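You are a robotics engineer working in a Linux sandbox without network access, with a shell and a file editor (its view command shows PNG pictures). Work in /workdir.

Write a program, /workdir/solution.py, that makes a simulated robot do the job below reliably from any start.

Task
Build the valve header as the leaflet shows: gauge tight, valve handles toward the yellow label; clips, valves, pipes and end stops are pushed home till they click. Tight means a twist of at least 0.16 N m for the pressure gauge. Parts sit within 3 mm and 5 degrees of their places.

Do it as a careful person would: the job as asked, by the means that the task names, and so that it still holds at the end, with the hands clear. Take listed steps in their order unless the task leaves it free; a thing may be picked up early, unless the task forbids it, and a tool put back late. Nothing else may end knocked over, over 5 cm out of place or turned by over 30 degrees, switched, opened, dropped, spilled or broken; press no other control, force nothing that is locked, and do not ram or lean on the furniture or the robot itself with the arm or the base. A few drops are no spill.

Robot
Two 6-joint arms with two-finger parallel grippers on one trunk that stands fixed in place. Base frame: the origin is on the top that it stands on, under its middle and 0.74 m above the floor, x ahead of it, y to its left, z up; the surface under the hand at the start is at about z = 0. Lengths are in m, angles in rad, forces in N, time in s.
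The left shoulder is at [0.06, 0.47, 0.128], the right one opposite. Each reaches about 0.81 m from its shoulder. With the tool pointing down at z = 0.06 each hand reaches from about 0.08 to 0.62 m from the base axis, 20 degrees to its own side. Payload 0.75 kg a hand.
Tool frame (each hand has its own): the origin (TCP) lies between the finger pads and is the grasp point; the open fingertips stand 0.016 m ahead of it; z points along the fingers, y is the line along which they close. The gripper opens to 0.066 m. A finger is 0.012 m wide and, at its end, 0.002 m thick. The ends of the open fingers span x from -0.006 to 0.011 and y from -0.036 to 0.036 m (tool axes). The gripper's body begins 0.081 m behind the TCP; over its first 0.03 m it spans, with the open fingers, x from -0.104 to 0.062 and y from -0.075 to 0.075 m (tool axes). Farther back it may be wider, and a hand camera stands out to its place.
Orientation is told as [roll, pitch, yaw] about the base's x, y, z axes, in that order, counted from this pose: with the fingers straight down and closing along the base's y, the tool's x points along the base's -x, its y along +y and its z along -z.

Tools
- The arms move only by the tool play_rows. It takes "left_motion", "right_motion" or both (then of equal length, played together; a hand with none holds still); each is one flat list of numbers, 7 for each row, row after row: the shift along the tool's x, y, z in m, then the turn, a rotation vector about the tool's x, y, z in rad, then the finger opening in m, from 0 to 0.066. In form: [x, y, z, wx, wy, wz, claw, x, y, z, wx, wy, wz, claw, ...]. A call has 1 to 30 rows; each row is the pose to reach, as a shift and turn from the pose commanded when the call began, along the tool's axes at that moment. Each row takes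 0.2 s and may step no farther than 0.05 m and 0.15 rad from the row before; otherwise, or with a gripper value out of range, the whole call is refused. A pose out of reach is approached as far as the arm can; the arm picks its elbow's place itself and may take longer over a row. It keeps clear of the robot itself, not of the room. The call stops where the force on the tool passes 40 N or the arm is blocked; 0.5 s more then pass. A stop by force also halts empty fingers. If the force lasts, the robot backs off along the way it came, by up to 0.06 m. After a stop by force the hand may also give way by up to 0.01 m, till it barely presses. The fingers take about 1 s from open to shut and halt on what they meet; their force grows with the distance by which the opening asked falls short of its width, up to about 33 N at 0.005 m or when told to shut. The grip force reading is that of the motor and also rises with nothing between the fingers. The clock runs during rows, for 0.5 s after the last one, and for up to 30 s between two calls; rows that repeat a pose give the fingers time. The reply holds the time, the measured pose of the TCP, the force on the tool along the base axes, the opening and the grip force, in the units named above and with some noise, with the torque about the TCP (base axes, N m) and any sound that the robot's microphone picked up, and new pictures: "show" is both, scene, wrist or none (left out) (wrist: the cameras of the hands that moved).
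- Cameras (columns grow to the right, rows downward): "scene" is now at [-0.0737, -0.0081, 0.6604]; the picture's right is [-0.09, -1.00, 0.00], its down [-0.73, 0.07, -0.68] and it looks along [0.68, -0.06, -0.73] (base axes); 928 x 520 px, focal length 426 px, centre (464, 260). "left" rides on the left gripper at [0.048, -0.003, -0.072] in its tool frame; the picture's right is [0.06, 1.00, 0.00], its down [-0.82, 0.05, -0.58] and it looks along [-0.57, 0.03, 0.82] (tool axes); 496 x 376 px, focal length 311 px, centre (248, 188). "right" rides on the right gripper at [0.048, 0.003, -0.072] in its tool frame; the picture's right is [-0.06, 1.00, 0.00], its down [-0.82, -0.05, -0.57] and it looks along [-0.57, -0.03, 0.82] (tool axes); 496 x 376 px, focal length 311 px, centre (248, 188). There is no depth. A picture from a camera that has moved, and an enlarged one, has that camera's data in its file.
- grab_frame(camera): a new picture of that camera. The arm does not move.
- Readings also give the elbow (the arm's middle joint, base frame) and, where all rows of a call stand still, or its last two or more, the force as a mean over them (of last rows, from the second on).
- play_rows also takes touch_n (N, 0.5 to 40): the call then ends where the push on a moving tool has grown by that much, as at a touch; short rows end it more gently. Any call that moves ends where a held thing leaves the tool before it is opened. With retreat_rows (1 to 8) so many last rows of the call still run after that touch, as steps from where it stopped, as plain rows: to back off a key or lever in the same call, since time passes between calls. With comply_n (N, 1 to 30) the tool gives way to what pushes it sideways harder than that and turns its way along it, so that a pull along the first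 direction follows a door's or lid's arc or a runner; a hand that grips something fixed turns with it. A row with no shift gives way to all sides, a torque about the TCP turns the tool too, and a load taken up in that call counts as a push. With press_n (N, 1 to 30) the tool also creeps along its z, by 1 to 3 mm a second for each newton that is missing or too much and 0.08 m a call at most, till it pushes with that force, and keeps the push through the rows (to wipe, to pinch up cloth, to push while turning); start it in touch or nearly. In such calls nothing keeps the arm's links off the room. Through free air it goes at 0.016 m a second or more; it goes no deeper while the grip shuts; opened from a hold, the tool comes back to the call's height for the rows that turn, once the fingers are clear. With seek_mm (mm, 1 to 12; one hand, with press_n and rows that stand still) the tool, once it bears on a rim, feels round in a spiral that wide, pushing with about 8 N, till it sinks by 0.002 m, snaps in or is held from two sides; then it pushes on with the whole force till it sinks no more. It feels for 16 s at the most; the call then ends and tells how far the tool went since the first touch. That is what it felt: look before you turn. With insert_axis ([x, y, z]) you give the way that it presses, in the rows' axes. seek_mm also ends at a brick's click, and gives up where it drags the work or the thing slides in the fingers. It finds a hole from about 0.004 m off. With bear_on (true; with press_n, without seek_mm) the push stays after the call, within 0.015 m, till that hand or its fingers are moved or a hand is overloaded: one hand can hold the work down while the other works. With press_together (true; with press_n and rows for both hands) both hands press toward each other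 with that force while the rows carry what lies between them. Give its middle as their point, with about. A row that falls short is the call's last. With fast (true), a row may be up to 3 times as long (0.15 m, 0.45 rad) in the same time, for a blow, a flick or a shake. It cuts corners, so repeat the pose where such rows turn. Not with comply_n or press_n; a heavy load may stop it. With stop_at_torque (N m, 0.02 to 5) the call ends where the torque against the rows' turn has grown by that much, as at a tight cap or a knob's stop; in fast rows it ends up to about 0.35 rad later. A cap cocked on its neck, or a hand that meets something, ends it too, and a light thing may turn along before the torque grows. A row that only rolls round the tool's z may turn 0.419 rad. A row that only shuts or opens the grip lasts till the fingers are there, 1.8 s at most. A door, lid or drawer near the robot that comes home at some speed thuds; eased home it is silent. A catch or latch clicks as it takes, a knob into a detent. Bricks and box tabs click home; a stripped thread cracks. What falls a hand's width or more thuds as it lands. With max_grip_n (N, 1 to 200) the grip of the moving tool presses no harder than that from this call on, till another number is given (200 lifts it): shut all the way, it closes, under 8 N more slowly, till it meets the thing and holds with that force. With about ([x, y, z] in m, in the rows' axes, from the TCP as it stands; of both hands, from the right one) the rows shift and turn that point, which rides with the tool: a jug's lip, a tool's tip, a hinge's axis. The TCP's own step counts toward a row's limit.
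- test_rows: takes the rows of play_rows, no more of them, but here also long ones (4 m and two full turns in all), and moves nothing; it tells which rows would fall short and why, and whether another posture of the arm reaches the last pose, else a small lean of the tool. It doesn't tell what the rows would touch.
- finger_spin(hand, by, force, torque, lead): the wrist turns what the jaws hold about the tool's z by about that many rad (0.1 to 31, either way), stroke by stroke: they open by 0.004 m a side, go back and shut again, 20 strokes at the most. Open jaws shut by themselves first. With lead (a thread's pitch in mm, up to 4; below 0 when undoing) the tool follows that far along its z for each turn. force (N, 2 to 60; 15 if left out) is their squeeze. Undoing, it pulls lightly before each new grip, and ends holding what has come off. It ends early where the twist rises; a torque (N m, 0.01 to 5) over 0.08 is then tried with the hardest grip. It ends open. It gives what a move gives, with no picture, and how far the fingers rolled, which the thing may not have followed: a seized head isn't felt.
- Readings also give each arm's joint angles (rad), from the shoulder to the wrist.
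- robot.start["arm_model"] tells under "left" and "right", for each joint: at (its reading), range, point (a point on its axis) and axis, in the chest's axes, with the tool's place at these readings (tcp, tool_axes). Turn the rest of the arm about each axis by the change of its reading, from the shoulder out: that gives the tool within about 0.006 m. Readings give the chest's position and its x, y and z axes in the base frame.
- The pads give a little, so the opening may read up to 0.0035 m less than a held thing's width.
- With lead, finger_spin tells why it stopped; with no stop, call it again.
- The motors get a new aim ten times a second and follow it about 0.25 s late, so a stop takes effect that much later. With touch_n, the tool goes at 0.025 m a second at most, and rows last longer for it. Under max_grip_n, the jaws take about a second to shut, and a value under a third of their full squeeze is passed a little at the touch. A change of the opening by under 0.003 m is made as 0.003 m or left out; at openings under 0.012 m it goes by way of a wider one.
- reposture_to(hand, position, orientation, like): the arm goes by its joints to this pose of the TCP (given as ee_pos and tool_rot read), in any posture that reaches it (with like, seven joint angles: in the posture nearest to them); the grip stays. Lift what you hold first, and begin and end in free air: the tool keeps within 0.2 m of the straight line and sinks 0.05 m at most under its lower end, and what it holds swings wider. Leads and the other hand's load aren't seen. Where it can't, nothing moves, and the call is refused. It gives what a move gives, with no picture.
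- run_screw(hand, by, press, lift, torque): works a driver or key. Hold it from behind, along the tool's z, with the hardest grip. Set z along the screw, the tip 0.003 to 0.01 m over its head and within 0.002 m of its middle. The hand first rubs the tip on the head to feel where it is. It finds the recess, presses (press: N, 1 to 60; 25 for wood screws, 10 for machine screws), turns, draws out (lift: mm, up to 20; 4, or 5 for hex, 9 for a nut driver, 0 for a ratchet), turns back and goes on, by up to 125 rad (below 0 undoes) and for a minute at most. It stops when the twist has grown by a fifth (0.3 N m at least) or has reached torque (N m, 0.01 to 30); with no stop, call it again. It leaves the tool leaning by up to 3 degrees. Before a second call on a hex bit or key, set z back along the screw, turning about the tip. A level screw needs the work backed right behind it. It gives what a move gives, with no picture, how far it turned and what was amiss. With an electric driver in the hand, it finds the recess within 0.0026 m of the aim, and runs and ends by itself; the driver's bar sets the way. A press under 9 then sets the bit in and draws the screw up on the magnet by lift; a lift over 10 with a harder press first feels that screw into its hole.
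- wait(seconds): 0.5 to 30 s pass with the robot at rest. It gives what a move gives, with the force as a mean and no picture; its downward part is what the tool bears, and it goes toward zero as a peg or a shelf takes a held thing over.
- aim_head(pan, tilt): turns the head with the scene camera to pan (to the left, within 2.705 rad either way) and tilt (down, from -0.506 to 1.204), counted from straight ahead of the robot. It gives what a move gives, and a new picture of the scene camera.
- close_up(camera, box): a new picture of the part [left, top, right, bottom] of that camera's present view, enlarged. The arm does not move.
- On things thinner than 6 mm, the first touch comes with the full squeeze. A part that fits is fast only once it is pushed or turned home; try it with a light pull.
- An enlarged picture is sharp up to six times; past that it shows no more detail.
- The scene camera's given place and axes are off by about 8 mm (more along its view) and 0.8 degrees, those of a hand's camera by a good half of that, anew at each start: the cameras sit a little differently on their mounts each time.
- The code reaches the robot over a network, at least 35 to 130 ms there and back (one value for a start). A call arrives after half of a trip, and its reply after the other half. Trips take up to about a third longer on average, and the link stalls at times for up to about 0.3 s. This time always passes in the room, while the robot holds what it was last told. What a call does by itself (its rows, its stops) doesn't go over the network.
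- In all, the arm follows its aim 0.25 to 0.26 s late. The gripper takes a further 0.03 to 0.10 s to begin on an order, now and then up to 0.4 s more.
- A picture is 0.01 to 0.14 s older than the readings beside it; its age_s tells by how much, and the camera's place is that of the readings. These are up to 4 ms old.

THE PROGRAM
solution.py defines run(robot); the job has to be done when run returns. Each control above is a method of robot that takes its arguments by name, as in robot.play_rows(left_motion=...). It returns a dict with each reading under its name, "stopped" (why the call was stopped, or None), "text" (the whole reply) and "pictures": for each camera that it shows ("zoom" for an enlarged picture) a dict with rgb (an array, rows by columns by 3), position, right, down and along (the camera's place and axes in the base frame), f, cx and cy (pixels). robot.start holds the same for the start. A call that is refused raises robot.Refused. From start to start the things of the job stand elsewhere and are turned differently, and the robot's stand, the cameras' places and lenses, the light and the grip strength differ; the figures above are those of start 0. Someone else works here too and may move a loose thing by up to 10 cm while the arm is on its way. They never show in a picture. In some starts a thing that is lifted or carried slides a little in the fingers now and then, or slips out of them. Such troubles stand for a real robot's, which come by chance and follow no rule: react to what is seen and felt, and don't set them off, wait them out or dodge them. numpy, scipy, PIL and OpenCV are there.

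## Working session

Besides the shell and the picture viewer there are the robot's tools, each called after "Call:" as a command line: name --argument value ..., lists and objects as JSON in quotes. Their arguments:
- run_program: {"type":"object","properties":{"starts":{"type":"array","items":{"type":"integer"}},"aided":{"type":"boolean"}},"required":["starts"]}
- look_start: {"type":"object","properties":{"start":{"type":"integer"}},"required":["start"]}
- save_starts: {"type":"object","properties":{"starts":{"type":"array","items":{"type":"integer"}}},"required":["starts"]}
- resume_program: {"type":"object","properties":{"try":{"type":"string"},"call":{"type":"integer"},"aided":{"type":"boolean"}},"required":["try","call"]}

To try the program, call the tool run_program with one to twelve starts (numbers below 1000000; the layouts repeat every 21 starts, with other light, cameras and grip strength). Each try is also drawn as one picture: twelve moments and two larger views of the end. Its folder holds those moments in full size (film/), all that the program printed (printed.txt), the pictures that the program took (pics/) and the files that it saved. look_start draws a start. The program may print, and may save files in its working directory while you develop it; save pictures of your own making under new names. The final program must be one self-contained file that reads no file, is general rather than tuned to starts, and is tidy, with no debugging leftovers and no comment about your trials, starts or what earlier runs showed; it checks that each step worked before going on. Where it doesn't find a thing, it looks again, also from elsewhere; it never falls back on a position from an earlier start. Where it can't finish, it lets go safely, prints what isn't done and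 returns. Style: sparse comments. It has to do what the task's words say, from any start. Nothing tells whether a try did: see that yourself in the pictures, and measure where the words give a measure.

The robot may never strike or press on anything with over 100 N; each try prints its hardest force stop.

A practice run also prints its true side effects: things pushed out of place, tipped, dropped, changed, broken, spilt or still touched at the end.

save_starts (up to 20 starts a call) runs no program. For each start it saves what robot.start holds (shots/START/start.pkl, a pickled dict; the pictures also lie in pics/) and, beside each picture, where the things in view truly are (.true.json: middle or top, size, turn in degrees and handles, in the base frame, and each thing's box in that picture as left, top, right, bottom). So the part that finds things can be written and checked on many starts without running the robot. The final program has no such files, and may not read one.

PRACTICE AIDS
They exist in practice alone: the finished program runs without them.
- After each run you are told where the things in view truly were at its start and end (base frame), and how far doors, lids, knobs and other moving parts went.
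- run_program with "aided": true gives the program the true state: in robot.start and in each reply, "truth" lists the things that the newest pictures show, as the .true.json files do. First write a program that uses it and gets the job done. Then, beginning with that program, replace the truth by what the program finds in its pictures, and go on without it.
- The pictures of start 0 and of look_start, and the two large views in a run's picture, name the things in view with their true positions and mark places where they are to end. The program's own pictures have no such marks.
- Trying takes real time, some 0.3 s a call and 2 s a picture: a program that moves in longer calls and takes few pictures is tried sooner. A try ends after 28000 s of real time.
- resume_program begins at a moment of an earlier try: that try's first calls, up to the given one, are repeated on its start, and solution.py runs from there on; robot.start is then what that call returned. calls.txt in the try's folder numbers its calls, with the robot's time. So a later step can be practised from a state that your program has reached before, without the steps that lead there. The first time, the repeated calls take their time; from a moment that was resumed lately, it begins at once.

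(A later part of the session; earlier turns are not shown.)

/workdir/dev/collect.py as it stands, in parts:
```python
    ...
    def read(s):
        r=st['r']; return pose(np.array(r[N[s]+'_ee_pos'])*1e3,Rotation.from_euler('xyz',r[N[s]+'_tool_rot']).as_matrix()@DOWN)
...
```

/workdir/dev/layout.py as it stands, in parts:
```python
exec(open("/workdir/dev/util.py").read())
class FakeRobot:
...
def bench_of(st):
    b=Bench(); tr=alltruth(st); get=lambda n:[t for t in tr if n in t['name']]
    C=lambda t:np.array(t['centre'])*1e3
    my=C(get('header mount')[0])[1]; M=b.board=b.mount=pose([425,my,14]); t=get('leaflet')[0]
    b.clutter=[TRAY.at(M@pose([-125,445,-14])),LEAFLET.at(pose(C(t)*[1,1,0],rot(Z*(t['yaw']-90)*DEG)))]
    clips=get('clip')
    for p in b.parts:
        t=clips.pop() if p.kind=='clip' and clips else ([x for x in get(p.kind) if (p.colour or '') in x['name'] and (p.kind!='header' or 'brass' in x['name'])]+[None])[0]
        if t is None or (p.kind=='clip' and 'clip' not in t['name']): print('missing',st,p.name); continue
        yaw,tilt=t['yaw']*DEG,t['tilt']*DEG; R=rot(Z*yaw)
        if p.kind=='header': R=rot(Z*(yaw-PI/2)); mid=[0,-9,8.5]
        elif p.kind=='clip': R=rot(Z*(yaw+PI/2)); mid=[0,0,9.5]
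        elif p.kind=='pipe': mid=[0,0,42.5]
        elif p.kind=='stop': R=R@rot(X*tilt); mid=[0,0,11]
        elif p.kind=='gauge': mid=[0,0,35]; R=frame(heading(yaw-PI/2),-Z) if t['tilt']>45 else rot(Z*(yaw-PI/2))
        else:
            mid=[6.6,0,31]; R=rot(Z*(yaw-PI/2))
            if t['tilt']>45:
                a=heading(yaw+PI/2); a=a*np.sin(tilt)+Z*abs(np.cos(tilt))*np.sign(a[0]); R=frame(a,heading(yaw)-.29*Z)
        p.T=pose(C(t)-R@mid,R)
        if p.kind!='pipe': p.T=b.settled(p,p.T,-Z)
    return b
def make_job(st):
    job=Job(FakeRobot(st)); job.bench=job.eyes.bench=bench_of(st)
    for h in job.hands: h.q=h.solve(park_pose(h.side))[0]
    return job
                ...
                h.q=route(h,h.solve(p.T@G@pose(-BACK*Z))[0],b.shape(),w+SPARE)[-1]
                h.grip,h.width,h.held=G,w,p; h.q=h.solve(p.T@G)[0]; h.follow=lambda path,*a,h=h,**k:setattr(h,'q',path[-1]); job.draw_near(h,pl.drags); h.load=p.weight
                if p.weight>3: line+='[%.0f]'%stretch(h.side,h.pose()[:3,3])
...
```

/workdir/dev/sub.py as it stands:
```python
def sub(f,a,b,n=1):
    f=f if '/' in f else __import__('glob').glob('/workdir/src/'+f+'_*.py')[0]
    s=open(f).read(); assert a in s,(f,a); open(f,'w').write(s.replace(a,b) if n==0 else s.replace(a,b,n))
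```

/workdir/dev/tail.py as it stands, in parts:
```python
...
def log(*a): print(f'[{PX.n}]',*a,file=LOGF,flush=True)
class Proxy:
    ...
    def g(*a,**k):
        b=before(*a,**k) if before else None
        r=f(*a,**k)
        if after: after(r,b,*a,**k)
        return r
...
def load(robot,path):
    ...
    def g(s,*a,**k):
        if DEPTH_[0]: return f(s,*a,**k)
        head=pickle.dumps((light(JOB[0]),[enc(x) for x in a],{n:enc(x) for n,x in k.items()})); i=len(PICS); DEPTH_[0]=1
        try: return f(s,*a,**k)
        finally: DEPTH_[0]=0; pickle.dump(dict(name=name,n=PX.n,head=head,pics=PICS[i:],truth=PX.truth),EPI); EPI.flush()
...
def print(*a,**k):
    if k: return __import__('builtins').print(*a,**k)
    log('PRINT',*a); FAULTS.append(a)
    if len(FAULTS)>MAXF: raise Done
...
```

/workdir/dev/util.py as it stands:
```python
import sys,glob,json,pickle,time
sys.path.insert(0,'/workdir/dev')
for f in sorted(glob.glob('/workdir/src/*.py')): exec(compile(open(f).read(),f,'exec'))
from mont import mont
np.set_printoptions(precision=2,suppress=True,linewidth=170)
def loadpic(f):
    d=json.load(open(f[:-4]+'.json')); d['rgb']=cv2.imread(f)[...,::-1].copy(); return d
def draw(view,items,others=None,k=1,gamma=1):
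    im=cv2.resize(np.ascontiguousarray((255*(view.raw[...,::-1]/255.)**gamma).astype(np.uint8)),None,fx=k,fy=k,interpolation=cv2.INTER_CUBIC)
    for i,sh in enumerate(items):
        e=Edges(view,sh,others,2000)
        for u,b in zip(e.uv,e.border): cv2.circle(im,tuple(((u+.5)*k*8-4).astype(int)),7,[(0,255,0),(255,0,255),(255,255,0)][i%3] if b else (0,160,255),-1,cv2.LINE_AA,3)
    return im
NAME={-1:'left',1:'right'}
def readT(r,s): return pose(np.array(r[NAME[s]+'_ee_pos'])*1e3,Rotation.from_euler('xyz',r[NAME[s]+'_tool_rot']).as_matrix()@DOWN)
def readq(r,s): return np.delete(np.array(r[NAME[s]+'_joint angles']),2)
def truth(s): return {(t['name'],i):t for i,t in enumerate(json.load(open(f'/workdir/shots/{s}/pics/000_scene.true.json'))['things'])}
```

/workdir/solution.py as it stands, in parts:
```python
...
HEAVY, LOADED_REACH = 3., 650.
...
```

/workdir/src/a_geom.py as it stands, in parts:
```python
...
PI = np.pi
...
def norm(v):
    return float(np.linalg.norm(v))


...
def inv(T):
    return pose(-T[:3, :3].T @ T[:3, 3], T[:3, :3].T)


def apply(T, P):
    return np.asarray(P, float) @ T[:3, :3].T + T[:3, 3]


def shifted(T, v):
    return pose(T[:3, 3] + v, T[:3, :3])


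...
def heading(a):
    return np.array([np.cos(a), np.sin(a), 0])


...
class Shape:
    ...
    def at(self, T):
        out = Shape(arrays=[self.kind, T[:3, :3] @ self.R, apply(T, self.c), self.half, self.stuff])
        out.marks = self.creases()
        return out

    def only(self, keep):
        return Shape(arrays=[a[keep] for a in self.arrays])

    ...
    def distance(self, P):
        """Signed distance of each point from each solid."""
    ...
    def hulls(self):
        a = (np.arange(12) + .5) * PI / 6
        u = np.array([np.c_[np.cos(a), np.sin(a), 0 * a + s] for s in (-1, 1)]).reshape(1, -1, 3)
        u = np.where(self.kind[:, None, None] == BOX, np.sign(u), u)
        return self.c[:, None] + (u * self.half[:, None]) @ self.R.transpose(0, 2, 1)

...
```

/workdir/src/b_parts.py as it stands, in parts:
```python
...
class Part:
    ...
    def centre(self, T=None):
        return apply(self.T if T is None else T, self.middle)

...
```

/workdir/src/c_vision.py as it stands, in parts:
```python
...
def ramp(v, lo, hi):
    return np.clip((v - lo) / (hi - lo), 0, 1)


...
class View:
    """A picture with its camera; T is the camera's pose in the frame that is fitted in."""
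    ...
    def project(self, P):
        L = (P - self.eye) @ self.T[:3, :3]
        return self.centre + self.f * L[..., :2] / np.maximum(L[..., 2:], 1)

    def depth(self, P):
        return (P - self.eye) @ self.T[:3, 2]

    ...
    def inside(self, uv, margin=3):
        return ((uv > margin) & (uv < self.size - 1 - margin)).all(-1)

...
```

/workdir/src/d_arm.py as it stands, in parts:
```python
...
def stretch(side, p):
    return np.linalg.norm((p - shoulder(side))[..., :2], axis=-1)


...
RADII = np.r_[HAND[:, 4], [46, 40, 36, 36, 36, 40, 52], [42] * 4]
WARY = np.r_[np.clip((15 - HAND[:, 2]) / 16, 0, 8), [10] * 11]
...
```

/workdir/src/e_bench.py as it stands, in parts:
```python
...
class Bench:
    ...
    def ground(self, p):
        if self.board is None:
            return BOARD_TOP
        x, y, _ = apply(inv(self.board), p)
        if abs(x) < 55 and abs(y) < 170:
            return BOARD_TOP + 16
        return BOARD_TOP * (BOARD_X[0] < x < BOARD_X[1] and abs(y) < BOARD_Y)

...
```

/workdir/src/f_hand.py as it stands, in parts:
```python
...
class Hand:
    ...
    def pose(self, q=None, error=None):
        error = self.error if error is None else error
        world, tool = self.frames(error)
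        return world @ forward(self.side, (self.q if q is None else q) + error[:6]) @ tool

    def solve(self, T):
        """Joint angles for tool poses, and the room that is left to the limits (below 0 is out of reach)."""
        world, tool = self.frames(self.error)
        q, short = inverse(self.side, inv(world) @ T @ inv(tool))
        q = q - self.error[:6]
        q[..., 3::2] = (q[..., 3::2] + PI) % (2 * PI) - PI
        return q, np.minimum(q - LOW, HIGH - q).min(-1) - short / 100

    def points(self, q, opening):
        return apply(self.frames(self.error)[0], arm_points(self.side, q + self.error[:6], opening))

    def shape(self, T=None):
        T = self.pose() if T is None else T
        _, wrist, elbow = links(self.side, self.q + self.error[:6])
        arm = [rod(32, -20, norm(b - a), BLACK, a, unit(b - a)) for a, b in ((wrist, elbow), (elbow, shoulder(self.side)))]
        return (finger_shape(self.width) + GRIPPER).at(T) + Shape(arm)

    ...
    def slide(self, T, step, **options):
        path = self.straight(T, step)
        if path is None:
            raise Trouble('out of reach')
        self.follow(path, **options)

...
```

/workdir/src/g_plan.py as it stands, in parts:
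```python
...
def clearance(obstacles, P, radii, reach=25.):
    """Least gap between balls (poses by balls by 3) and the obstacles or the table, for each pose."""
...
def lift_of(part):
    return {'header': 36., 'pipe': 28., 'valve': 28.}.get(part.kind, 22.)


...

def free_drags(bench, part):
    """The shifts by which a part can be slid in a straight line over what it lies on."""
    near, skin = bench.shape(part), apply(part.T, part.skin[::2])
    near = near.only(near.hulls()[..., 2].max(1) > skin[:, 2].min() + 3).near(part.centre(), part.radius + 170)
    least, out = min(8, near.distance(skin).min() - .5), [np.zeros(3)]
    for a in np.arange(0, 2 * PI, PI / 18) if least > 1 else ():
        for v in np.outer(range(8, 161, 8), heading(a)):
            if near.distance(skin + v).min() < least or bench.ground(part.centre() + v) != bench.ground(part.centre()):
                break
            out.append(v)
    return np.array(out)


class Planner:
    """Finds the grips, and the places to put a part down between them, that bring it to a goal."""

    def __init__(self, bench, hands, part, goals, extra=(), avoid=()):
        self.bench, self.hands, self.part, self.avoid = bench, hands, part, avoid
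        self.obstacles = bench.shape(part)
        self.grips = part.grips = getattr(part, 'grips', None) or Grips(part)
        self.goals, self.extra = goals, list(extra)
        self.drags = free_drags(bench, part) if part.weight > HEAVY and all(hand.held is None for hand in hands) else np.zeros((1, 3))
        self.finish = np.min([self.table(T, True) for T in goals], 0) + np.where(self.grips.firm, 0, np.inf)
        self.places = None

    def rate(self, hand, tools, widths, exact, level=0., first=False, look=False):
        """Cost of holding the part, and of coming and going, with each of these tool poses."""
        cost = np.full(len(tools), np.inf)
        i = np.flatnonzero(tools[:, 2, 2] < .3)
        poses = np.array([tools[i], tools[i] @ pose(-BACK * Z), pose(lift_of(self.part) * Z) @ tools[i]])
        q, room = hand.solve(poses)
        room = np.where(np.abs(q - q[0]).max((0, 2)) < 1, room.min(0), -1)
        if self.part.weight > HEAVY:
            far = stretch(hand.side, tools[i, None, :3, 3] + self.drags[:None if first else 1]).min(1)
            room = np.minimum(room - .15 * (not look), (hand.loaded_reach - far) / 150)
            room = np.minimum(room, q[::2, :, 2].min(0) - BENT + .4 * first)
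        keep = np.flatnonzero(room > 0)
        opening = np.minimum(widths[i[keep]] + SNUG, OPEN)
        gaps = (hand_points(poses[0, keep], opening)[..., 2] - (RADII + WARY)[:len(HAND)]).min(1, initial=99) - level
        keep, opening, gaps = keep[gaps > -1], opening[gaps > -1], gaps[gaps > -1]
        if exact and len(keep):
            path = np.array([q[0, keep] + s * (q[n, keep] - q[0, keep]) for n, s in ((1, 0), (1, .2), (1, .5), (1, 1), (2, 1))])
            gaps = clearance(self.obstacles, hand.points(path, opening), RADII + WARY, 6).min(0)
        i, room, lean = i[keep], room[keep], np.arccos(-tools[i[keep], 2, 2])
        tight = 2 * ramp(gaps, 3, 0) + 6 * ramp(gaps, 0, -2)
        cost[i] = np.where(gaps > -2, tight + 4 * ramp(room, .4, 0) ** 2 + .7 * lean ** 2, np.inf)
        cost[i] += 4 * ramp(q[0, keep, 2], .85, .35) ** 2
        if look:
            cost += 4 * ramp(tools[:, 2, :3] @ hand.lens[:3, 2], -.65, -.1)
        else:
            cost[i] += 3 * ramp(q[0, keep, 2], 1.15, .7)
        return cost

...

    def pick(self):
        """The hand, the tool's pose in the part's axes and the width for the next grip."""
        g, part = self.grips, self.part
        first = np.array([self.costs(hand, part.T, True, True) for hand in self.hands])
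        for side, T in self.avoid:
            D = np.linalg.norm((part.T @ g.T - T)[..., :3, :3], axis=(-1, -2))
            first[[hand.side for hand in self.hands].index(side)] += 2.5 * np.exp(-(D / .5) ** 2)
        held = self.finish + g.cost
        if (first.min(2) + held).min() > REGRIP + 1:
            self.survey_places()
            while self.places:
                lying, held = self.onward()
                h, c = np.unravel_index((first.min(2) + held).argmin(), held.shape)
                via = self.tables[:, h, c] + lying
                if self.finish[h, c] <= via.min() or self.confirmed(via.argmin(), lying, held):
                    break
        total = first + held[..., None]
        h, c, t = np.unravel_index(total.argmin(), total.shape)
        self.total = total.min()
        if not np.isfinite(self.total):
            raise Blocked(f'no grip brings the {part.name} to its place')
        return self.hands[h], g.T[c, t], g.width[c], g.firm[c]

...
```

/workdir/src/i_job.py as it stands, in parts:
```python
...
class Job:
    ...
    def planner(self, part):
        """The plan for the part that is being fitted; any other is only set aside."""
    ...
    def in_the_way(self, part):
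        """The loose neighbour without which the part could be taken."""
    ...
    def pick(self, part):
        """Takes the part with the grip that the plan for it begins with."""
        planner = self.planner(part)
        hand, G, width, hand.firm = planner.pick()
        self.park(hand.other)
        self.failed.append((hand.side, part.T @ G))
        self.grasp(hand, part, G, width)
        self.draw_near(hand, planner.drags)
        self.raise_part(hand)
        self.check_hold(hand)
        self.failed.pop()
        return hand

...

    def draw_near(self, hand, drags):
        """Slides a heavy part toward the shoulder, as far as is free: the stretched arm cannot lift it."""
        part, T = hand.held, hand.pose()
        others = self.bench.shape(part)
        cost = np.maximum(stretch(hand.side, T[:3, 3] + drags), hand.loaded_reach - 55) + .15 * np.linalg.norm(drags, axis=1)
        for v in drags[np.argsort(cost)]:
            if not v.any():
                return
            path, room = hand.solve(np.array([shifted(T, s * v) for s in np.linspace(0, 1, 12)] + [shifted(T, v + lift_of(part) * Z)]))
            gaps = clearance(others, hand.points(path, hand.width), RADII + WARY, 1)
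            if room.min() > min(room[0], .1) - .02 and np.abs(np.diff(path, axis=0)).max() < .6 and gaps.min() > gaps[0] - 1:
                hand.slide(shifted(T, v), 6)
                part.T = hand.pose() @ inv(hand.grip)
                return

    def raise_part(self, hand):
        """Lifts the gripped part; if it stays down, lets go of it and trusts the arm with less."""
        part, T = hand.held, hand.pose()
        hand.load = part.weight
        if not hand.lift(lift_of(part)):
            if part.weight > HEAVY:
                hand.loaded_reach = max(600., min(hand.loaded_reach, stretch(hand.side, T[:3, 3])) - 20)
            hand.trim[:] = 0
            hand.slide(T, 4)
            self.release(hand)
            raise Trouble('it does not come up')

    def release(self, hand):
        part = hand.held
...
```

```bash
cd /workdir; cat > /tmp/t1.py <<'E'
import sys; sys.argv=['x']
__name__='t'
exec(open('/workdir/dev/layout.py').read())
for st in (15,7,17,5):
    job=make_job(st); b=job.bench; p=job.current=b['header']; pl=job.planner(p)
    print(st,len(pl.drags),p.centre(),[(o.name,o.centre().round()[:2],round(o.shape.at(o.T).distance(apply(p.T,p.skin)).min())) for o in b.parts if o is not p and o.shape.at(o.T).distance(apply(p.T,p.skin)).min()<50])
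    try: h,G,w,firm=pl.pick()
    except Blocked: print('blocked; way:',job.in_the_way(p).name); continue
    T=p.T@G; others=b.shape(p); drags=pl.drags
    cost = np.maximum(stretch(h.side, T[:3, 3] + drags), h.loaded_reach - 55) + .15 * np.linalg.norm(drags, axis=1)
    for v in drags[np.argsort(cost)][:30:4]:
        path, room = h.solve(np.array([shifted(T, s * v) for s in np.linspace(0, 1, 12)] + [shifted(T, v + lift_of(p) * Z)]))
        gaps = clearance(others, h.points(path, w), RADII + WARY, 1)
        print(' ',v.round(),stretch(h.side,T[:3,3]+v).round(),room[0].round(2),room.min().round(2),gaps[0].round(1),gaps.min().round(1),path[0],path[-2])
E
python3 /tmp/t1.py
```

```text
15 49 [575.  -3.  30.] [('white valve', array([ 622., -146.]), 9), ('red valve', array([ 521., -180.]), 16), ('first clip', array([595., 194.]), 33)]
  [-51.  61.   0.] 627.0 0.26 0.17 1.0 -28.9 [ 0.83  0.93  0.84 -0.36  0.64 -2.63] [ 0.82  0.62  1.42 -0.57  0.39 -2.4 ]
  [-31.  37.   0.] 658.0 0.26 0.25 1.0 -12.6 [ 0.83  0.93  0.84 -0.36  0.64 -2.63] [ 0.82  0.72  1.23 -0.47  0.47 -2.5 ]
  [-12.  21.   0.] 683.0 0.26 0.26 1.0 1.0 [ 0.83  0.93  0.84 -0.36  0.64 -2.63] [ 0.82  0.82  1.05 -0.4   0.55 -2.58]
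  [-10.  12.   0.] 690.0 0.26 0.26 1.0 1.0 [ 0.83  0.93  0.84 -0.36  0.64 -2.63] [ 0.82  0.85  0.99 -0.39  0.58 -2.59]
  [-15.   5.   0.] 691.0 0.26 0.26 1.0 1.0 [ 0.83  0.93  0.84 -0.36  0.64 -2.63] [ 0.84  0.86  0.98 -0.41  0.59 -2.57]
  [ 0. 16.  0.] 695.0 0.26 0.26 1.0 1.0 [ 0.83  0.93  0.84 -0.36  0.64 -2.63] [ 0.81  0.87  0.95 -0.36  0.59 -2.63]
  [-4.  7.  0.] 698.0 0.26 0.26 1.0 1.0 [ 0.83  0.93  0.84 -0.36  0.64 -2.63] [ 0.82  0.89  0.92 -0.37  0.61 -2.62]
  [ 8. 23.  0.] 697.0 0.26 0.26 1.0 1.0 [ 0.83  0.93  0.84 -0.36  0.64 -2.63] [ 0.79  0.87  0.94 -0.34  0.58 -2.66]
7 219 [575.  47.  30.] [('red valve', array([525., -84.]), 8), ('second clip', array([631.,  23.]), 23)]
  [33. 90.  0.] 645.0 0.27 -0.0 1.0 -17.2 [ 0.76  0.77  1.14 -0.37  0.49 -2.65] [ 0.59  0.66  1.35 -0.13  0.35 -2.98]
  [22. 60.  0.] 652.0 0.27 0.12 1.0 -17.3 [ 0.76  0.77  1.14 -0.37  0.49 -2.65] [ 0.65  0.69  1.29 -0.23  0.39 -2.84]
  [11. 30.  0.] 662.0 0.27 0.21 1.0 -4.4 [ 0.76  0.77  1.14 -0.37  0.49 -2.65] [ 0.71  0.72  1.23 -0.31  0.43 -2.73]
  [1. 8. 0.] 668.0 0.27 0.25 1.0 1.0 [ 0.76  0.77  1.14 -0.37  0.49 -2.65] [ 0.75  0.75  1.17 -0.36  0.47 -2.66]
  [ 8. 14.  0.] 670.0 0.27 0.25 1.0 1.0 [ 0.76  0.77  1.14 -0.37  0.49 -2.65] [ 0.73  0.76  1.17 -0.33  0.47 -2.69]
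  [0. 0. 0.] 672.0 0.27 0.27 1.0 1.0 [ 0.76  0.77  1.14 -0.37  0.49 -2.65] [ 0.76  0.77  1.14 -0.37  0.49 -2.65]
  [5. 6. 0.] 672.0 0.27 0.26 1.0 1.0 [ 0.76  0.77  1.14 -0.37  0.49 -2.65] [ 0.75  0.77  1.15 -0.35  0.48 -2.67]
  [6. 5. 0.] 674.0 0.27 0.26 1.0 1.0 [ 0.76  0.77  1.14 -0.37  0.49 -2.65] [ 0.75  0.77  1.14 -0.34  0.48 -2.68]
17 275 [610.63   1.03  30.  ] [('first clip', array([628., 236.]), 49)]
  [ -87. -104.    0.] 597.0 0.21 0.21 1.0 -3.8 [ 0.85  0.98  0.96 -1.42  0.45  1.6 ] [ 0.84  0.57  1.78 -2.18  0.55  2.45]
  [ -64. -111.    0.] 611.0 0.21 0.21 1.0 -3.8 [ 0.85  0.98  0.96 -1.42  0.45  1.6 ] [ 0.79  0.59  1.72 -2.22  0.5   2.46]
  [-72. -86.   0.] 620.0 0.21 0.21 1.0 -3.8 [ 0.85  0.98  0.96 -1.42  0.45  1.6 ] [ 0.84  0.63  1.66 -2.1   0.52  2.36]
  [-90. -52.   0.] 630.0 0.21 0.21 1.0 -3.8 [ 0.85  0.98  0.96 -1.42  0.45  1.6 ] [ 0.92  0.66  1.59 -1.95  0.55  2.24]
  [-83. -48.   0.] 638.0 0.21 0.21 1.0 -3.8 [ 0.85  0.98  0.96 -1.42  0.45  1.6 ] [ 0.92  0.68  1.55 -1.93  0.54  2.21]
  [-90. -33.   0.] 643.0 0.21 0.21 1.0 -3.8 [ 0.85  0.98  0.96 -1.42  0.45  1.6 ] [ 0.95  0.7   1.51 -1.86  0.56  2.16]
  [-83. -30.   0.] 650.0 0.21 0.21 1.0 -3.8 [ 0.85  0.98  0.96 -1.42  0.45  1.6 ] [ 0.94  0.72  1.47 -1.84  0.54  2.13]
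  [-75. -27.   0.] 658.0 0.21 0.21 1.0 -3.8 [ 0.85  0.98  0.96 -1.42  0.45  1.6 ] [ 0.93  0.74  1.43 -1.82  0.53  2.1 ]
5 2 [575.  47.  30.] [('red valve', array([525., -95.]), 7), ('gauge', array([625., 165.]), 5), ('second clip', array([ 502., -154.]), 48)]
blocked; way: gauge
```

```bash
cd /workdir; cat > /tmp/e6.py <<'E'
exec(open('dev/sub.py').read())
s=open('src/g_plan.py').read()
a=s.index("def free_drags("); b=s.index("class Planner:")
s=s[:a]+'''def free_drags(bench, part):
    """Shifts along rays, and whether a part can be slid so far over what it lies on."""
    near, skin = bench.shape(part), apply(part.T, part.skin[::2])
    near = near.only(near.hulls()[..., 2].max(1) > skin[:, 2].min() + 3).near(part.centre(), part.radius + 170)
    least = max(min(8, near.distance(skin).min(initial=9) - .5), 1)
    shifts = np.array([np.outer(range(0, 161, 8), heading(a)) for a in np.arange(0, 2 * PI, PI / 18)])
    free = np.zeros(shifts.shape[:2], bool)
    for ray, ok in zip(shifts, free):
        for i, v in enumerate(ray):
            if i and (near.distance(skin + v).min(initial=9) < least or bench.ground(part.centre() + v) != bench.ground(part.centre())):
                break
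            ok[i] = True
    return shifts, free


'''+s[b:]
s=s.replace("""        self.drags = free_drags(bench, part) if part.weight > HEAVY and all(hand.held is None for hand in hands) else np.zeros((1, 3))
""","")
s=s.replace("""            far = stretch(hand.side, tools[i, None, :3, 3] + self.drags[:None if first else 1]).min(1)
            room = np.minimum(room - .15 * (not look), (hand.loaded_reach - far) / 150)
""","""            room = np.minimum(room - .15 * (not look), (hand.loaded_reach + 160 * first - stretch(hand.side, tools[i, :3, 3])) / 150)
""")
s=s.replace("""    def pick(self):
""",'''    def drag(self, hand, tool, width):
        """The shift by which a heavy part is best slid toward the shoulder before it is lifted."""
        shifts, free = self.drags
        q, room = hand.solve(np.array([shifted(tool, v) for v in shifts[free]]))
        gaps = clearance(self.obstacles, hand.points(q, width), RADII + WARY, 1)
        ok = free.copy()
        ok[free] = (room > min(room[0], .1) - .02) & (gaps > gaps[0] - 1)
        v = shifts[np.logical_and.accumulate(ok, 1)]
        return v[(np.maximum(stretch(hand.side, tool[:3, 3] + v), hand.loaded_reach - 55) + .15 * np.linalg.norm(v, axis=1)).argmin()]

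    def pick(self):
''')
s=s.replace("""        for side, T in self.avoid:
""","""        if part.weight > HEAVY:
            self.drags = free_drags(self.bench, part)
            for h, c, t in np.argwhere(np.isfinite(first)):
                hand, tool = self.hands[h], part.T @ g.T[c, t]
                over = stretch(hand.side, tool[:3, 3] + self.drag(hand, tool, g.width[c])) - hand.loaded_reach
                first[h, c, t] += 8 * ramp(over, -50, 0) if over < 0 else np.inf
        for side, T in self.avoid:
""")
open('src/g_plan.py','w').write(s)
s=open('src/i_job.py').read()
a=s.index("    def draw_near(self"); b=s.index("    def raise_part(self")
s=s[:a]+s[b:]
s=s.replace("""        self.draw_near(hand, planner.drags)
""","""        if part.weight > HEAVY:
            hand.slide(shifted(hand.pose(), planner.drag(hand, hand.pose(), hand.width)), 6)
            part.T = hand.pose() @ inv(hand.grip)
""")
open('src/i_job.py','w').write(s)
sub('dev/layout.py',"job.draw_near(h,pl.drags); h.load","h.q=h.solve(shifted(p.T@G,pl.drag(h,p.T@G,w) if p.weight>3 else 0))[0]; p.T=h.pose()@inv(G); h.load")
E
python3 /tmp/e6.py; (N=1 python3 dev/layout.py 0 1 2 3 4 5 6 7 8 9 10 > /tmp/l1 2>&1 &) ; N=1 python3 dev/layout.py 11 12 13 14 15 16 17 18 19 20; sleep 15; cat /tmp/l1
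```

```text
11 my50 |he 4:[601]l16(z139 to 425 50)/45/1.6 2s
12 my-50 |he 25:[644]r16>(z181 to 542 -482)[475]r25(z249 to 425 -50)/23/1.3 3s
13 my50 |he 13:[622]r16(z142 to 425 50)/56/1.4 3s
14 my50 |he 7:[606]l16(z137 to 425 50)/45/1.7 3s
15 my0 |he 15:[631]l16(z141 to 425 0)/45/1.4 2s
16 my50 |he 9:[636]l16(z138 to 425 50)/45/1.6 3s
17 my-50 |he 19:[598]r16>(z174 to 543 -481)[474]r25(z251 to 425 -50)/23/1.3 3s
18 my0 |he 7:[600]r16(z137 to 425 0)/45/1.6 2s
19 my50 |he 3:[601]l25(z117 to 425 50)/34/1.4 2s
20 my50 |he 12:[600]l16>(z301 to 538 478)[478]l25(z250 to 425 50)/23/1.3 14s
0 my50 |he 4:[601]l16(z139 to 425 50)/45/1.6 2s
1 my-50 |he 17:[627]r16>(z234 to 543 -479)[473]r25(z115 to 425 -50)/23/1.3 6s
2 my50 |he 12:[620]r16(z283 to 425 50)/56/1.4 3s
3 my-50 |he 15:[614]r16>(z238 to 542 -482)[475]r25(z249 to 425 -50)/23/1.3 4s
4 my50 |he 11:[612]r16(z142 to 425 50)/56/1.4 2s
5 my50 |he FAIL(no grip b)[575.  47.  30.] 1s
6 my-50 |he 15:[611]r16>(z222 to 542 -482)[475]r25(z249 to 425 -50)/23/1.3 3s
7 my50 |he 14:[622]r16(z142 to 425 50)/45/1.4 3s
8 my50 |he 4:[601]l16(z139 to 425 50)/45/1.6 2s
9 my50 |he 4:[601]l16(z139 to 425 50)/45/1.6 2s
10 my50 |he 22:[628]l16>(z240 to 538 478)[478]l25(z250 to 425 50)/23/1.3 3s
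```

```bash
cd /workdir; for s in 44 47 52 51; do echo == $s; grep -E 'clip|gauge' runs/037_start$s/log.txt | head -3 | cut -c1-150; done; grep -E '^\[(8[0-3])\]' runs/037_start52/log.txt | cut -c1-150;  grep -E '^\[(14[89]|150)\]' runs/037_start51/log.txt | cut -c1-150; ls runs/037_start44/p00[01]* runs/037_start44/p009[4-7]* runs/037_start47/p00[01]* | xargs -n1 basename | tr '\n' ' '; python3 dev/mont.py view/a.png 3 1 runs/037_start52/o0082_spot.jpg runs/037_start52/p0082_zoom.png runs/037_start51/o0150_spot.jpg runs/037_start44/p0097_zoom.png runs/037_start47/p0005_zoom.png runs/037_start47/p0006_zoom.png
```

```text
== 44
[18]   gauge (array([361.8, 375. ,  26.4]), array([ 5.1,  8.6, -0.1]))
[18]   first clip False
[18]   second clip False
== 47
[16]   gauge (array([628.5, 147. ,  26.3]), array([-10. ,   0.9,   0.1]))
[16]   first clip (array([273.8, 315.5,   9.9]), array([-5.1,  8.6,  0. ]))
[16]   second clip False
== 52
[15]   gauge (array([586. , 191.9,  26.3]), array([-8.9,  4.6, -0. ]))
[15]   first clip (array([603.2, 246.4,  26.2]), array([-0. , -0.1, 10. ]))
[15]   second clip False
== 51
[16]   gauge (array([578.2, 301.2,  26.5]), array([ 9.5,  3.1, -0.2]))
[16]   first clip (array([524.7, 179.8,  26.4]), array([ 0. , -0.2, 10. ]))
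[16]   second clip (array([632.4, -25.1,  26.1]), array([-0. ,  0.1, 10. ]))
[81]   locate left 0.30 n65 [-1.   1.3 -0.7][-0.   0.2  0.1]
[82]   spot first clip 0.07 [-0.1 -0.1 -0. ][-0.3 -0.  -0.6]
[82] PRINT first clip: the first clip is not to be seen
[83]     jaws 43.6 -> 43.7 0.1
[83] PRINT first clip: out of reach
[149]   locate left 0.28 n31 [ 0.  -0.4 -1. ][-0.2  0.  -0. ]
[150]   spot gauge 0.53 [ 0.9  2.  -1.6][-171.6  -52.4    3.6]
[150] PRINT gauge: the gauge does not lie as thought
p0003_scene.png p0004_zoom.png p0005_zoom.png p0006_zoom.png p0007_zoom.png p0008_zoom.png p0009_zoom.png p0010_zoom.png p0011_zoom.png p0012_zoom.png p0013_zoom.png p0014_zoom.png p0015_zoom.png p0016_zoom.png p0017_zoom.png p0018_zoom.png p0094_zoom.png p0095_zoom.png p0096_zoom.png p0097_zoom.png p0003_scene.png p0004_zoom.png p0005_zoom.png p0006_zoom.png p0007_zoom.png p0008_zoom.png p0009_zoom.png p0010_zoom.png p0011_zoom.png p0012_zoom.png p0013_zoom.png p0014_zoom.png p0015_zoom.png p0016_zoom.png p0018_left.png 
```

View /workdir/view/a.png

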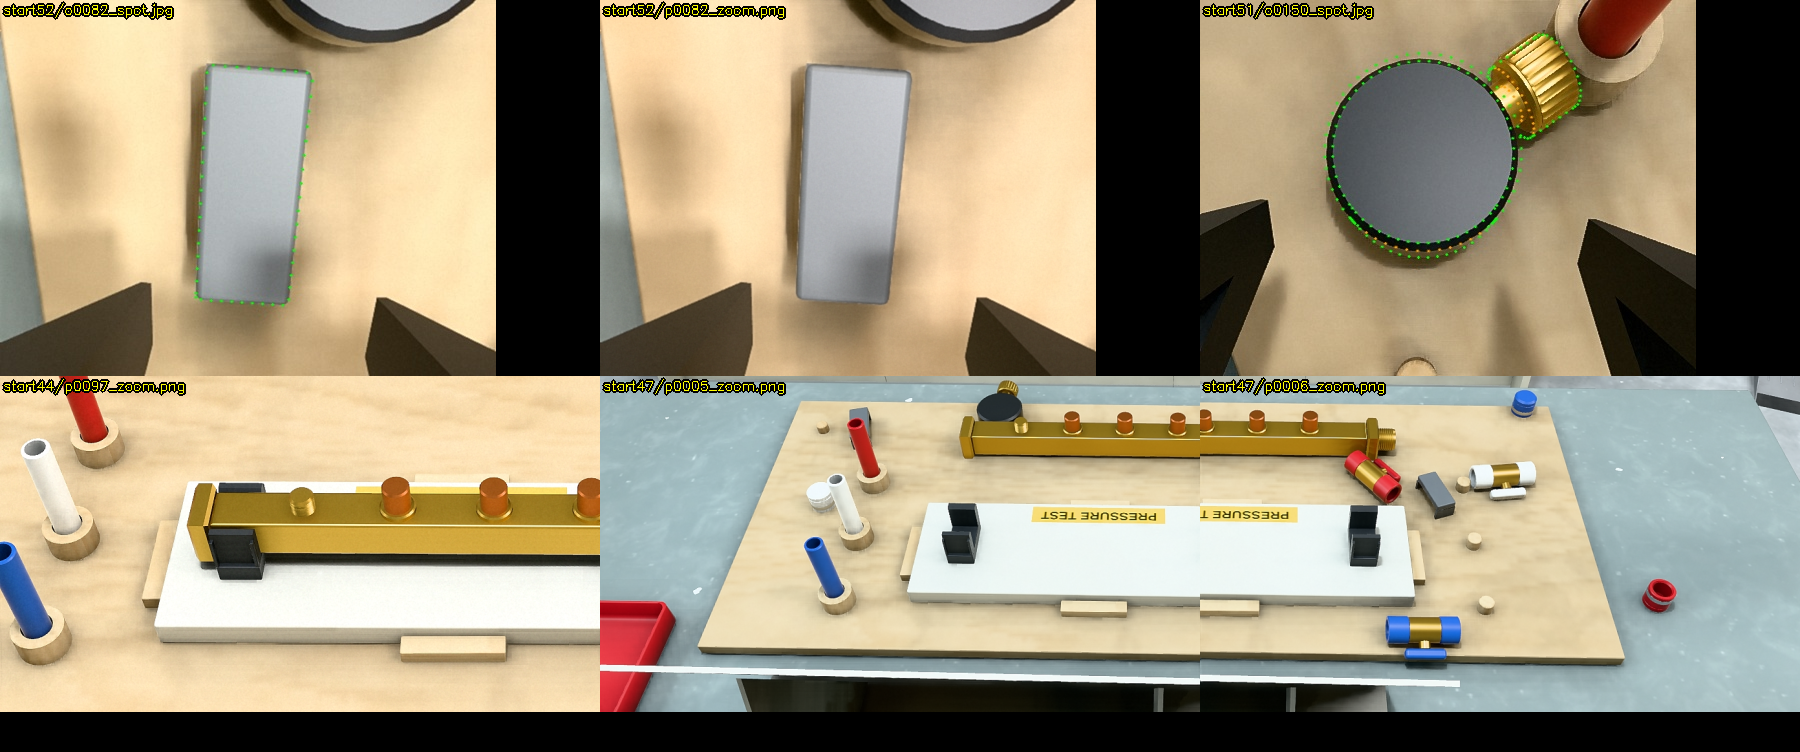

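```bash
cd /workdir; cat > /tmp/c1.py <<'E'
exec(open('/workdir/dev/util.py').read())
import matplotlib; matplotlib.use('Agg'); import matplotlib.pyplot as plt
rows=[]
for st in range(40):
    my=[t for t in json.load(open(f'shots/{st}/pics/000_scene.true.json'))['things'] if t['name']=='header mount'][0]['centre'][1]*1e3
    for c in ('scene','left','right'):
        p=loadpic(f'shots/{st}/pics/000_{c}.png'); tr=json.load(open(f'shots/{st}/pics/000_{c}.true.json'))['things']; v=View(p); im=p['rgb'].astype(float)
        def med(P):
            uv=v.project(P); ok=v.inside(uv)&(v.depth(P)>50); uv=uv[ok].astype(int)
            if len(uv)<30: return None
            x=im[uv[:,1],uv[:,0]]; x=x[x.max(1)>70]; 
            return np.median(x[x.sum(1)>=np.median(x.sum(1))*.9],0) if len(x)>20 else None
        r=np.random.default_rng(0); U=lambda a,b:r.uniform(a,b,600)
        wood=med(np.c_[U(500,640),my+U(-330,330),U(14,14)])
        table=med(np.r_[np.c_[U(300,690),my+U(390,520),U(0,0)],np.c_[U(300,690),my-U(390,520),U(0,0)],np.c_[U(680,700),U(-400,400),U(0,0)]])
        white=med(np.c_[U(385,440),my+U(-90,90),U(30,30)])
        if wood is None: continue
        for name,col in (('table',table),('white',white)):
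            if col is not None: rows.append((st,c,name,col,wood))
        for t in tr:
            if 'clip' in t['name'] and t['tilt']<5:
                l,tp,rt,b=t['box']; cx,cy=(l+rt)//2,int(tp+.4*(b-tp)); k=max(1,(rt-l)//10)
                if l>2 and tp>2 and rt<v.size[0]-2 and b<v.size[1]-2: rows.append((st,c,'clip',np.median(im[cy-k:cy+k+1,cx-k:cx+k+1].reshape(-1,3),0),wood))
fig,ax=plt.subplots(2,2,figsize=(15,10))
for st,c,name,col,wood in rows:
    g=col/wood*[1,.88,.68]; k={'table':'g','white':'y','clip':'b'}[name]; m='o' if c=='scene' else 'x'
    ax[0,0].plot(np.log(g[2]/g[0]),np.log(g[1]/np.sqrt(g[0]*g[2])),k+m); ax[0,1].plot(np.log(g[2]/g[0]),col[1]/wood[1],k+m)
    ax[1,0].plot(np.log(col[2]/col[0]),np.log(col[1]/np.sqrt(col[0]*col[2])),k+m); ax[1,0].plot(np.log(wood[2]/wood[0]),np.log(wood[1]/np.sqrt(wood[0]*wood[2])),'r'+m)
    ax[1,1].plot(wood[1],col[1],k+m)
ax[0,0].set_title('balanced: blue vs green');ax[0,1].set_title('blue vs brightness/wood');ax[1,0].set_title('raw');ax[1,1].set_title('g vs wood g')
ax[0,0].set_xlim(-.3,.5);ax[0,0].set_ylim(-.15,.15);ax[0,1].set_xlim(-.3,.5);ax[1,0].set_xlim(-.7,.5);ax[1,0].set_ylim(-.15,.15)
plt.tight_layout(); plt.savefig('view/a.png',dpi=85)
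E
python3 /tmp/c1.py
```

```text
Traceback (most recent call last):
  File "/tmp/c1.py", line 2, in <module>
    import matplotlib; matplotlib.use('Agg'); import matplotlib.pyplot as plt
    ^^^^^^^^^^^^^^^^^
ModuleNotFoundError: No module named 'matplotlib'
```

View /workdir/view/a.png

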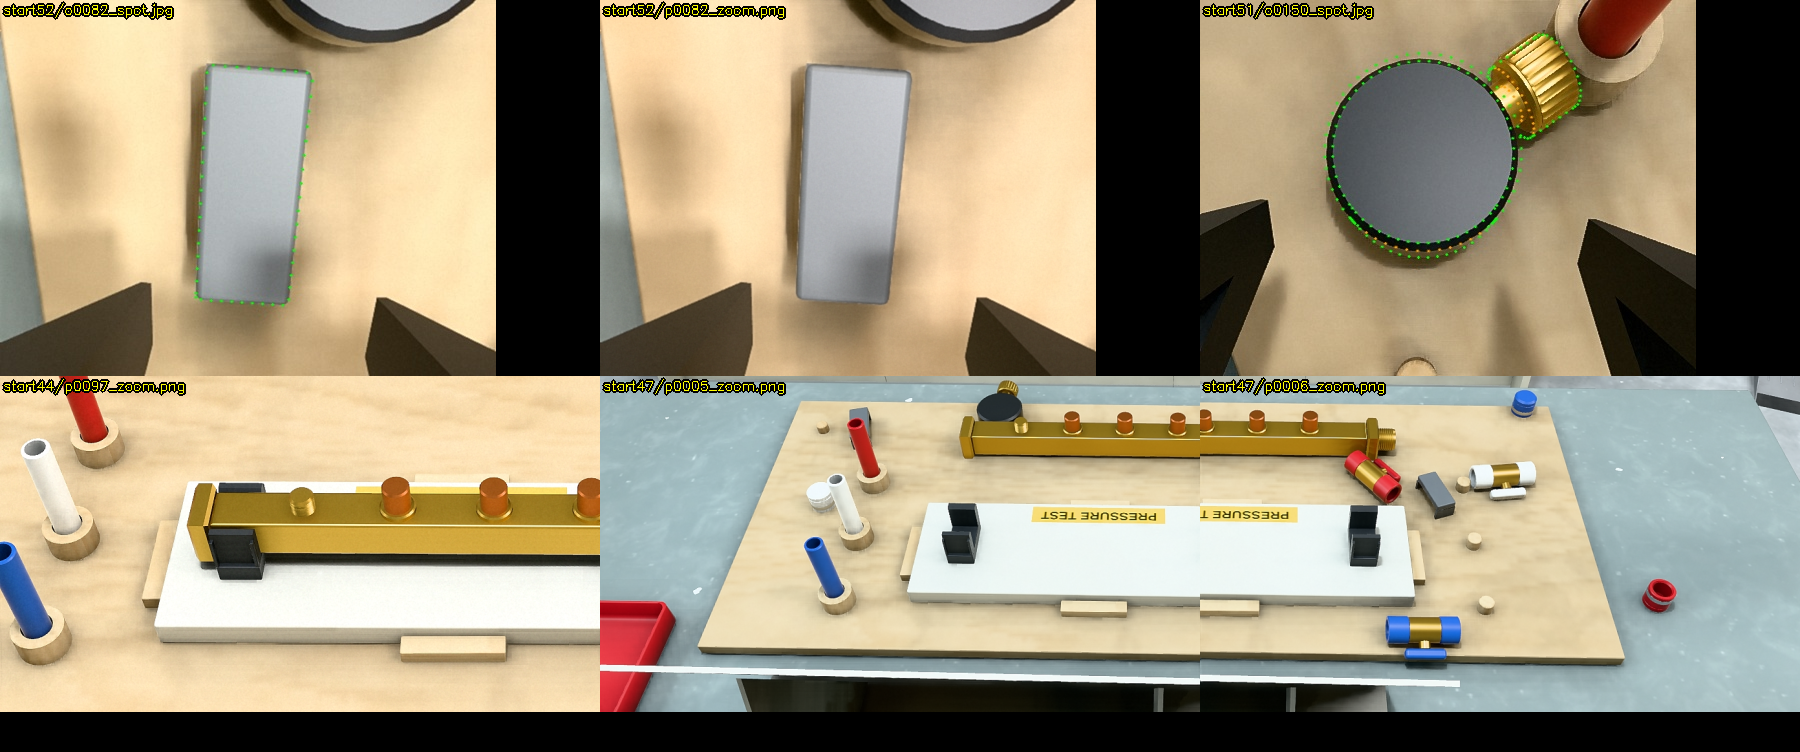

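```bash
cd /workdir; cat > dev/plot.py <<'E'
import cv2,numpy as np
class Ax:
    def __init__(s,x,y,title,W=620,H=380):
        s.x,s.y,s.W,s.H=x,y,W,H; s.im=np.full((H,W,3),255,np.uint8); cv2.putText(s.im,title,(60,14),0,.5,(0,0,0),1)
        for v in np.linspace(*x,9): p=s.at(v,y[0]); cv2.line(s.im,(p[0],0),p,(225,)*3); cv2.putText(s.im,'%.3g'%round(v,3),(p[0]-12,H-4),0,.38,(0,0,0),1)
        for v in np.linspace(*y,7): p=s.at(x[0],v); cv2.line(s.im,(W,p[1]),p,(225,)*3); cv2.putText(s.im,'%.3g'%round(v,3),(0,p[1]+4),0,.38,(0,0,0),1)
    def at(s,a,b): return int(40+(a-s.x[0])/(s.x[1]-s.x[0])*(s.W-55)),int(s.H-18-(b-s.y[0])/(s.y[1]-s.y[0])*(s.H-40))
    def plot(s,a,b,m):
        c={'g':(0,160,0),'y':(0,190,220),'b':(255,0,0),'r':(0,0,255),'k':(0,0,0),'m':(200,0,200)}[m[0]]
        if not np.isfinite(a+b): return
        if m[1]=='o': cv2.circle(s.im,s.at(a,b),3,c,-1)
        else: cv2.drawMarker(s.im,s.at(a,b),c,cv2.MARKER_TILTED_CROSS,6)
E
python3 - <<'E'
s=open('/tmp/c1.py').read()
s=s.replace("import matplotlib; matplotlib.use('Agg'); import matplotlib.pyplot as plt","from plot import Ax")
s=s.replace("fig,ax=plt.subplots(2,2,figsize=(15,10))","ax=np.array([[Ax((-.3,.5),(-.15,.15),'balanced blue/green'),Ax((-.3,.5),(0,1.5),'blue vs bright/wood')],[Ax((-.7,.5),(-.15,.15),'raw'),Ax((100,260),(0,270),'g vs wood g')]])")
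s=s[:s.index("ax[0,0].set_title")]+"cv2.imwrite('view/a.png',np.vstack([np.hstack([a.im for a in r]) for r in ax]))\n"
open('/tmp/c1.py','w').write(s)
E
python3 /tmp/c1.py && echo ok
```

```text
Traceback (most recent call last):
  File "/tmp/c1.py", line 22, in <module>
    l,tp,rt,b=t['box']; cx,cy=(l+rt)//2,int(tp+.4*(b-tp)); k=max(1,(rt-l)//10)
              ~^^^^^^^
KeyError: 'box'
```

View /workdir/view/a.png

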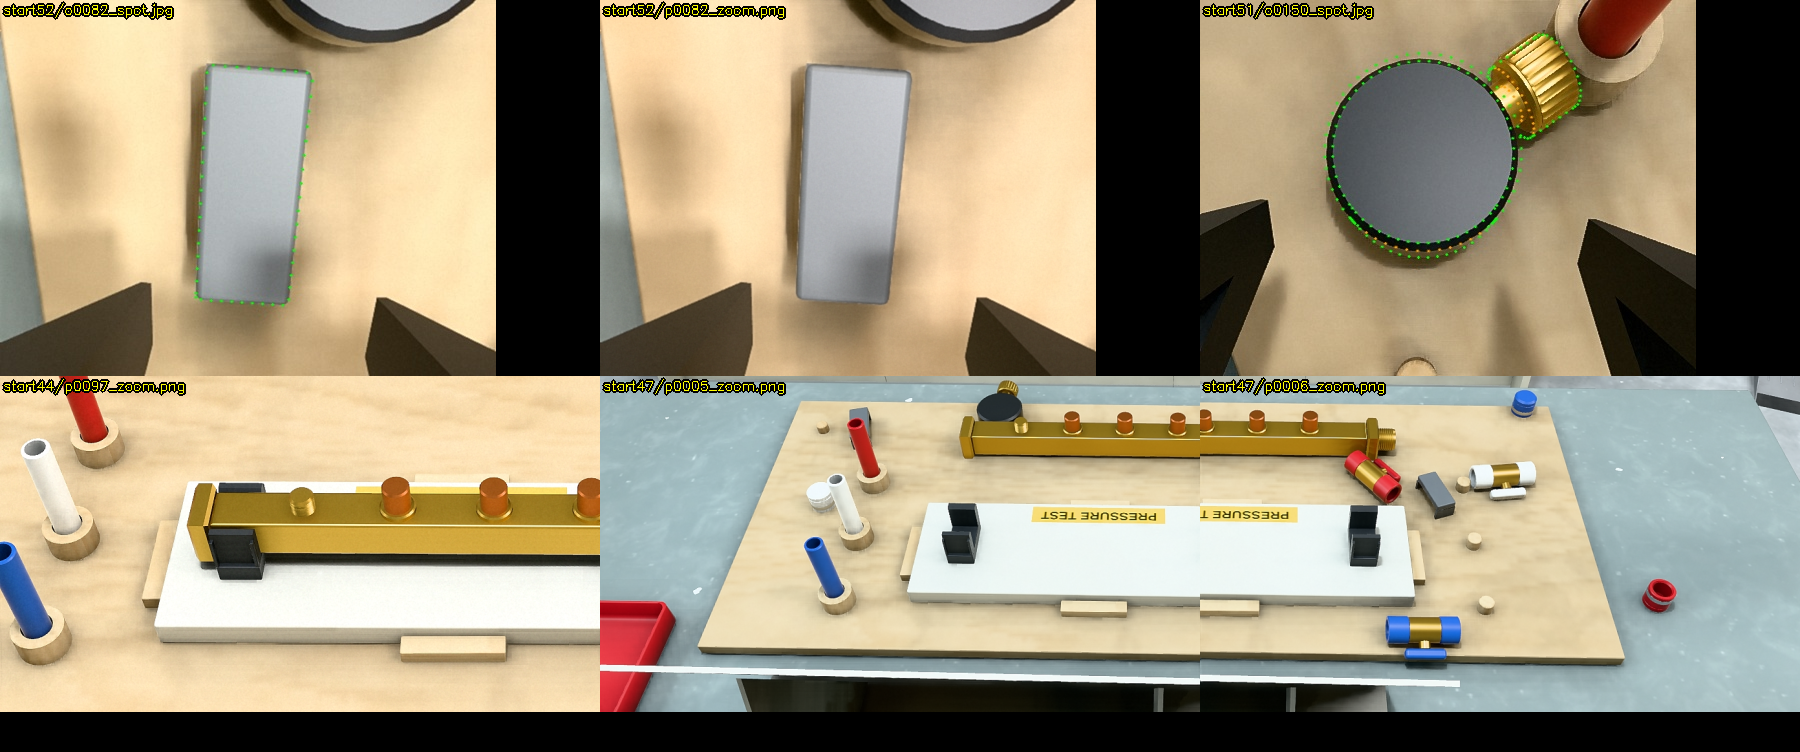

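```bash
cd /workdir; sed -i "s/if 'clip' in t\['name'\] and t\['tilt'\]<5:/if 'clip' in t['name'] and t['tilt']<5 and 'box' in t:/" /tmp/c1.py; python3 /tmp/c1.py && echo ok
```

```text
Traceback (most recent call last):
  File "/tmp/c1.py", line 5, in <module>
    my=[t for t in json.load(open(f'shots/{st}/pics/000_scene.true.json'))['things'] if t['name']=='header mount'][0]['centre'][1]*1e3
       ~~~~~~~~~~~~~~~~~~~~~~~~~~~~~~~~~~~~~~~~~~~~~~~~~~~~~~~~~~~~~~~~~~~~~~~~~~~~~~~~~~~~~~~~~~~~~~~~~~~~~~~~~~~^^^
IndexError: list index out of range
```

```bash
cd /workdir; sed -i "s/t\['name'\]=='header mount'\]\[0\]/t['name'] in ('header mount','valve header board')][0]/" /tmp/c1.py; sed -i "s/^for st in range(40):/for st in range(40):\n    if not any(t['name'] in ('header mount','valve header board') for t in json.load(open(f'shots\/{st}\/pics\/000_scene.true.json'))['things']): continue/" /tmp/c1.py; python3 /tmp/c1.py && echo ok
```

```text
ok
```

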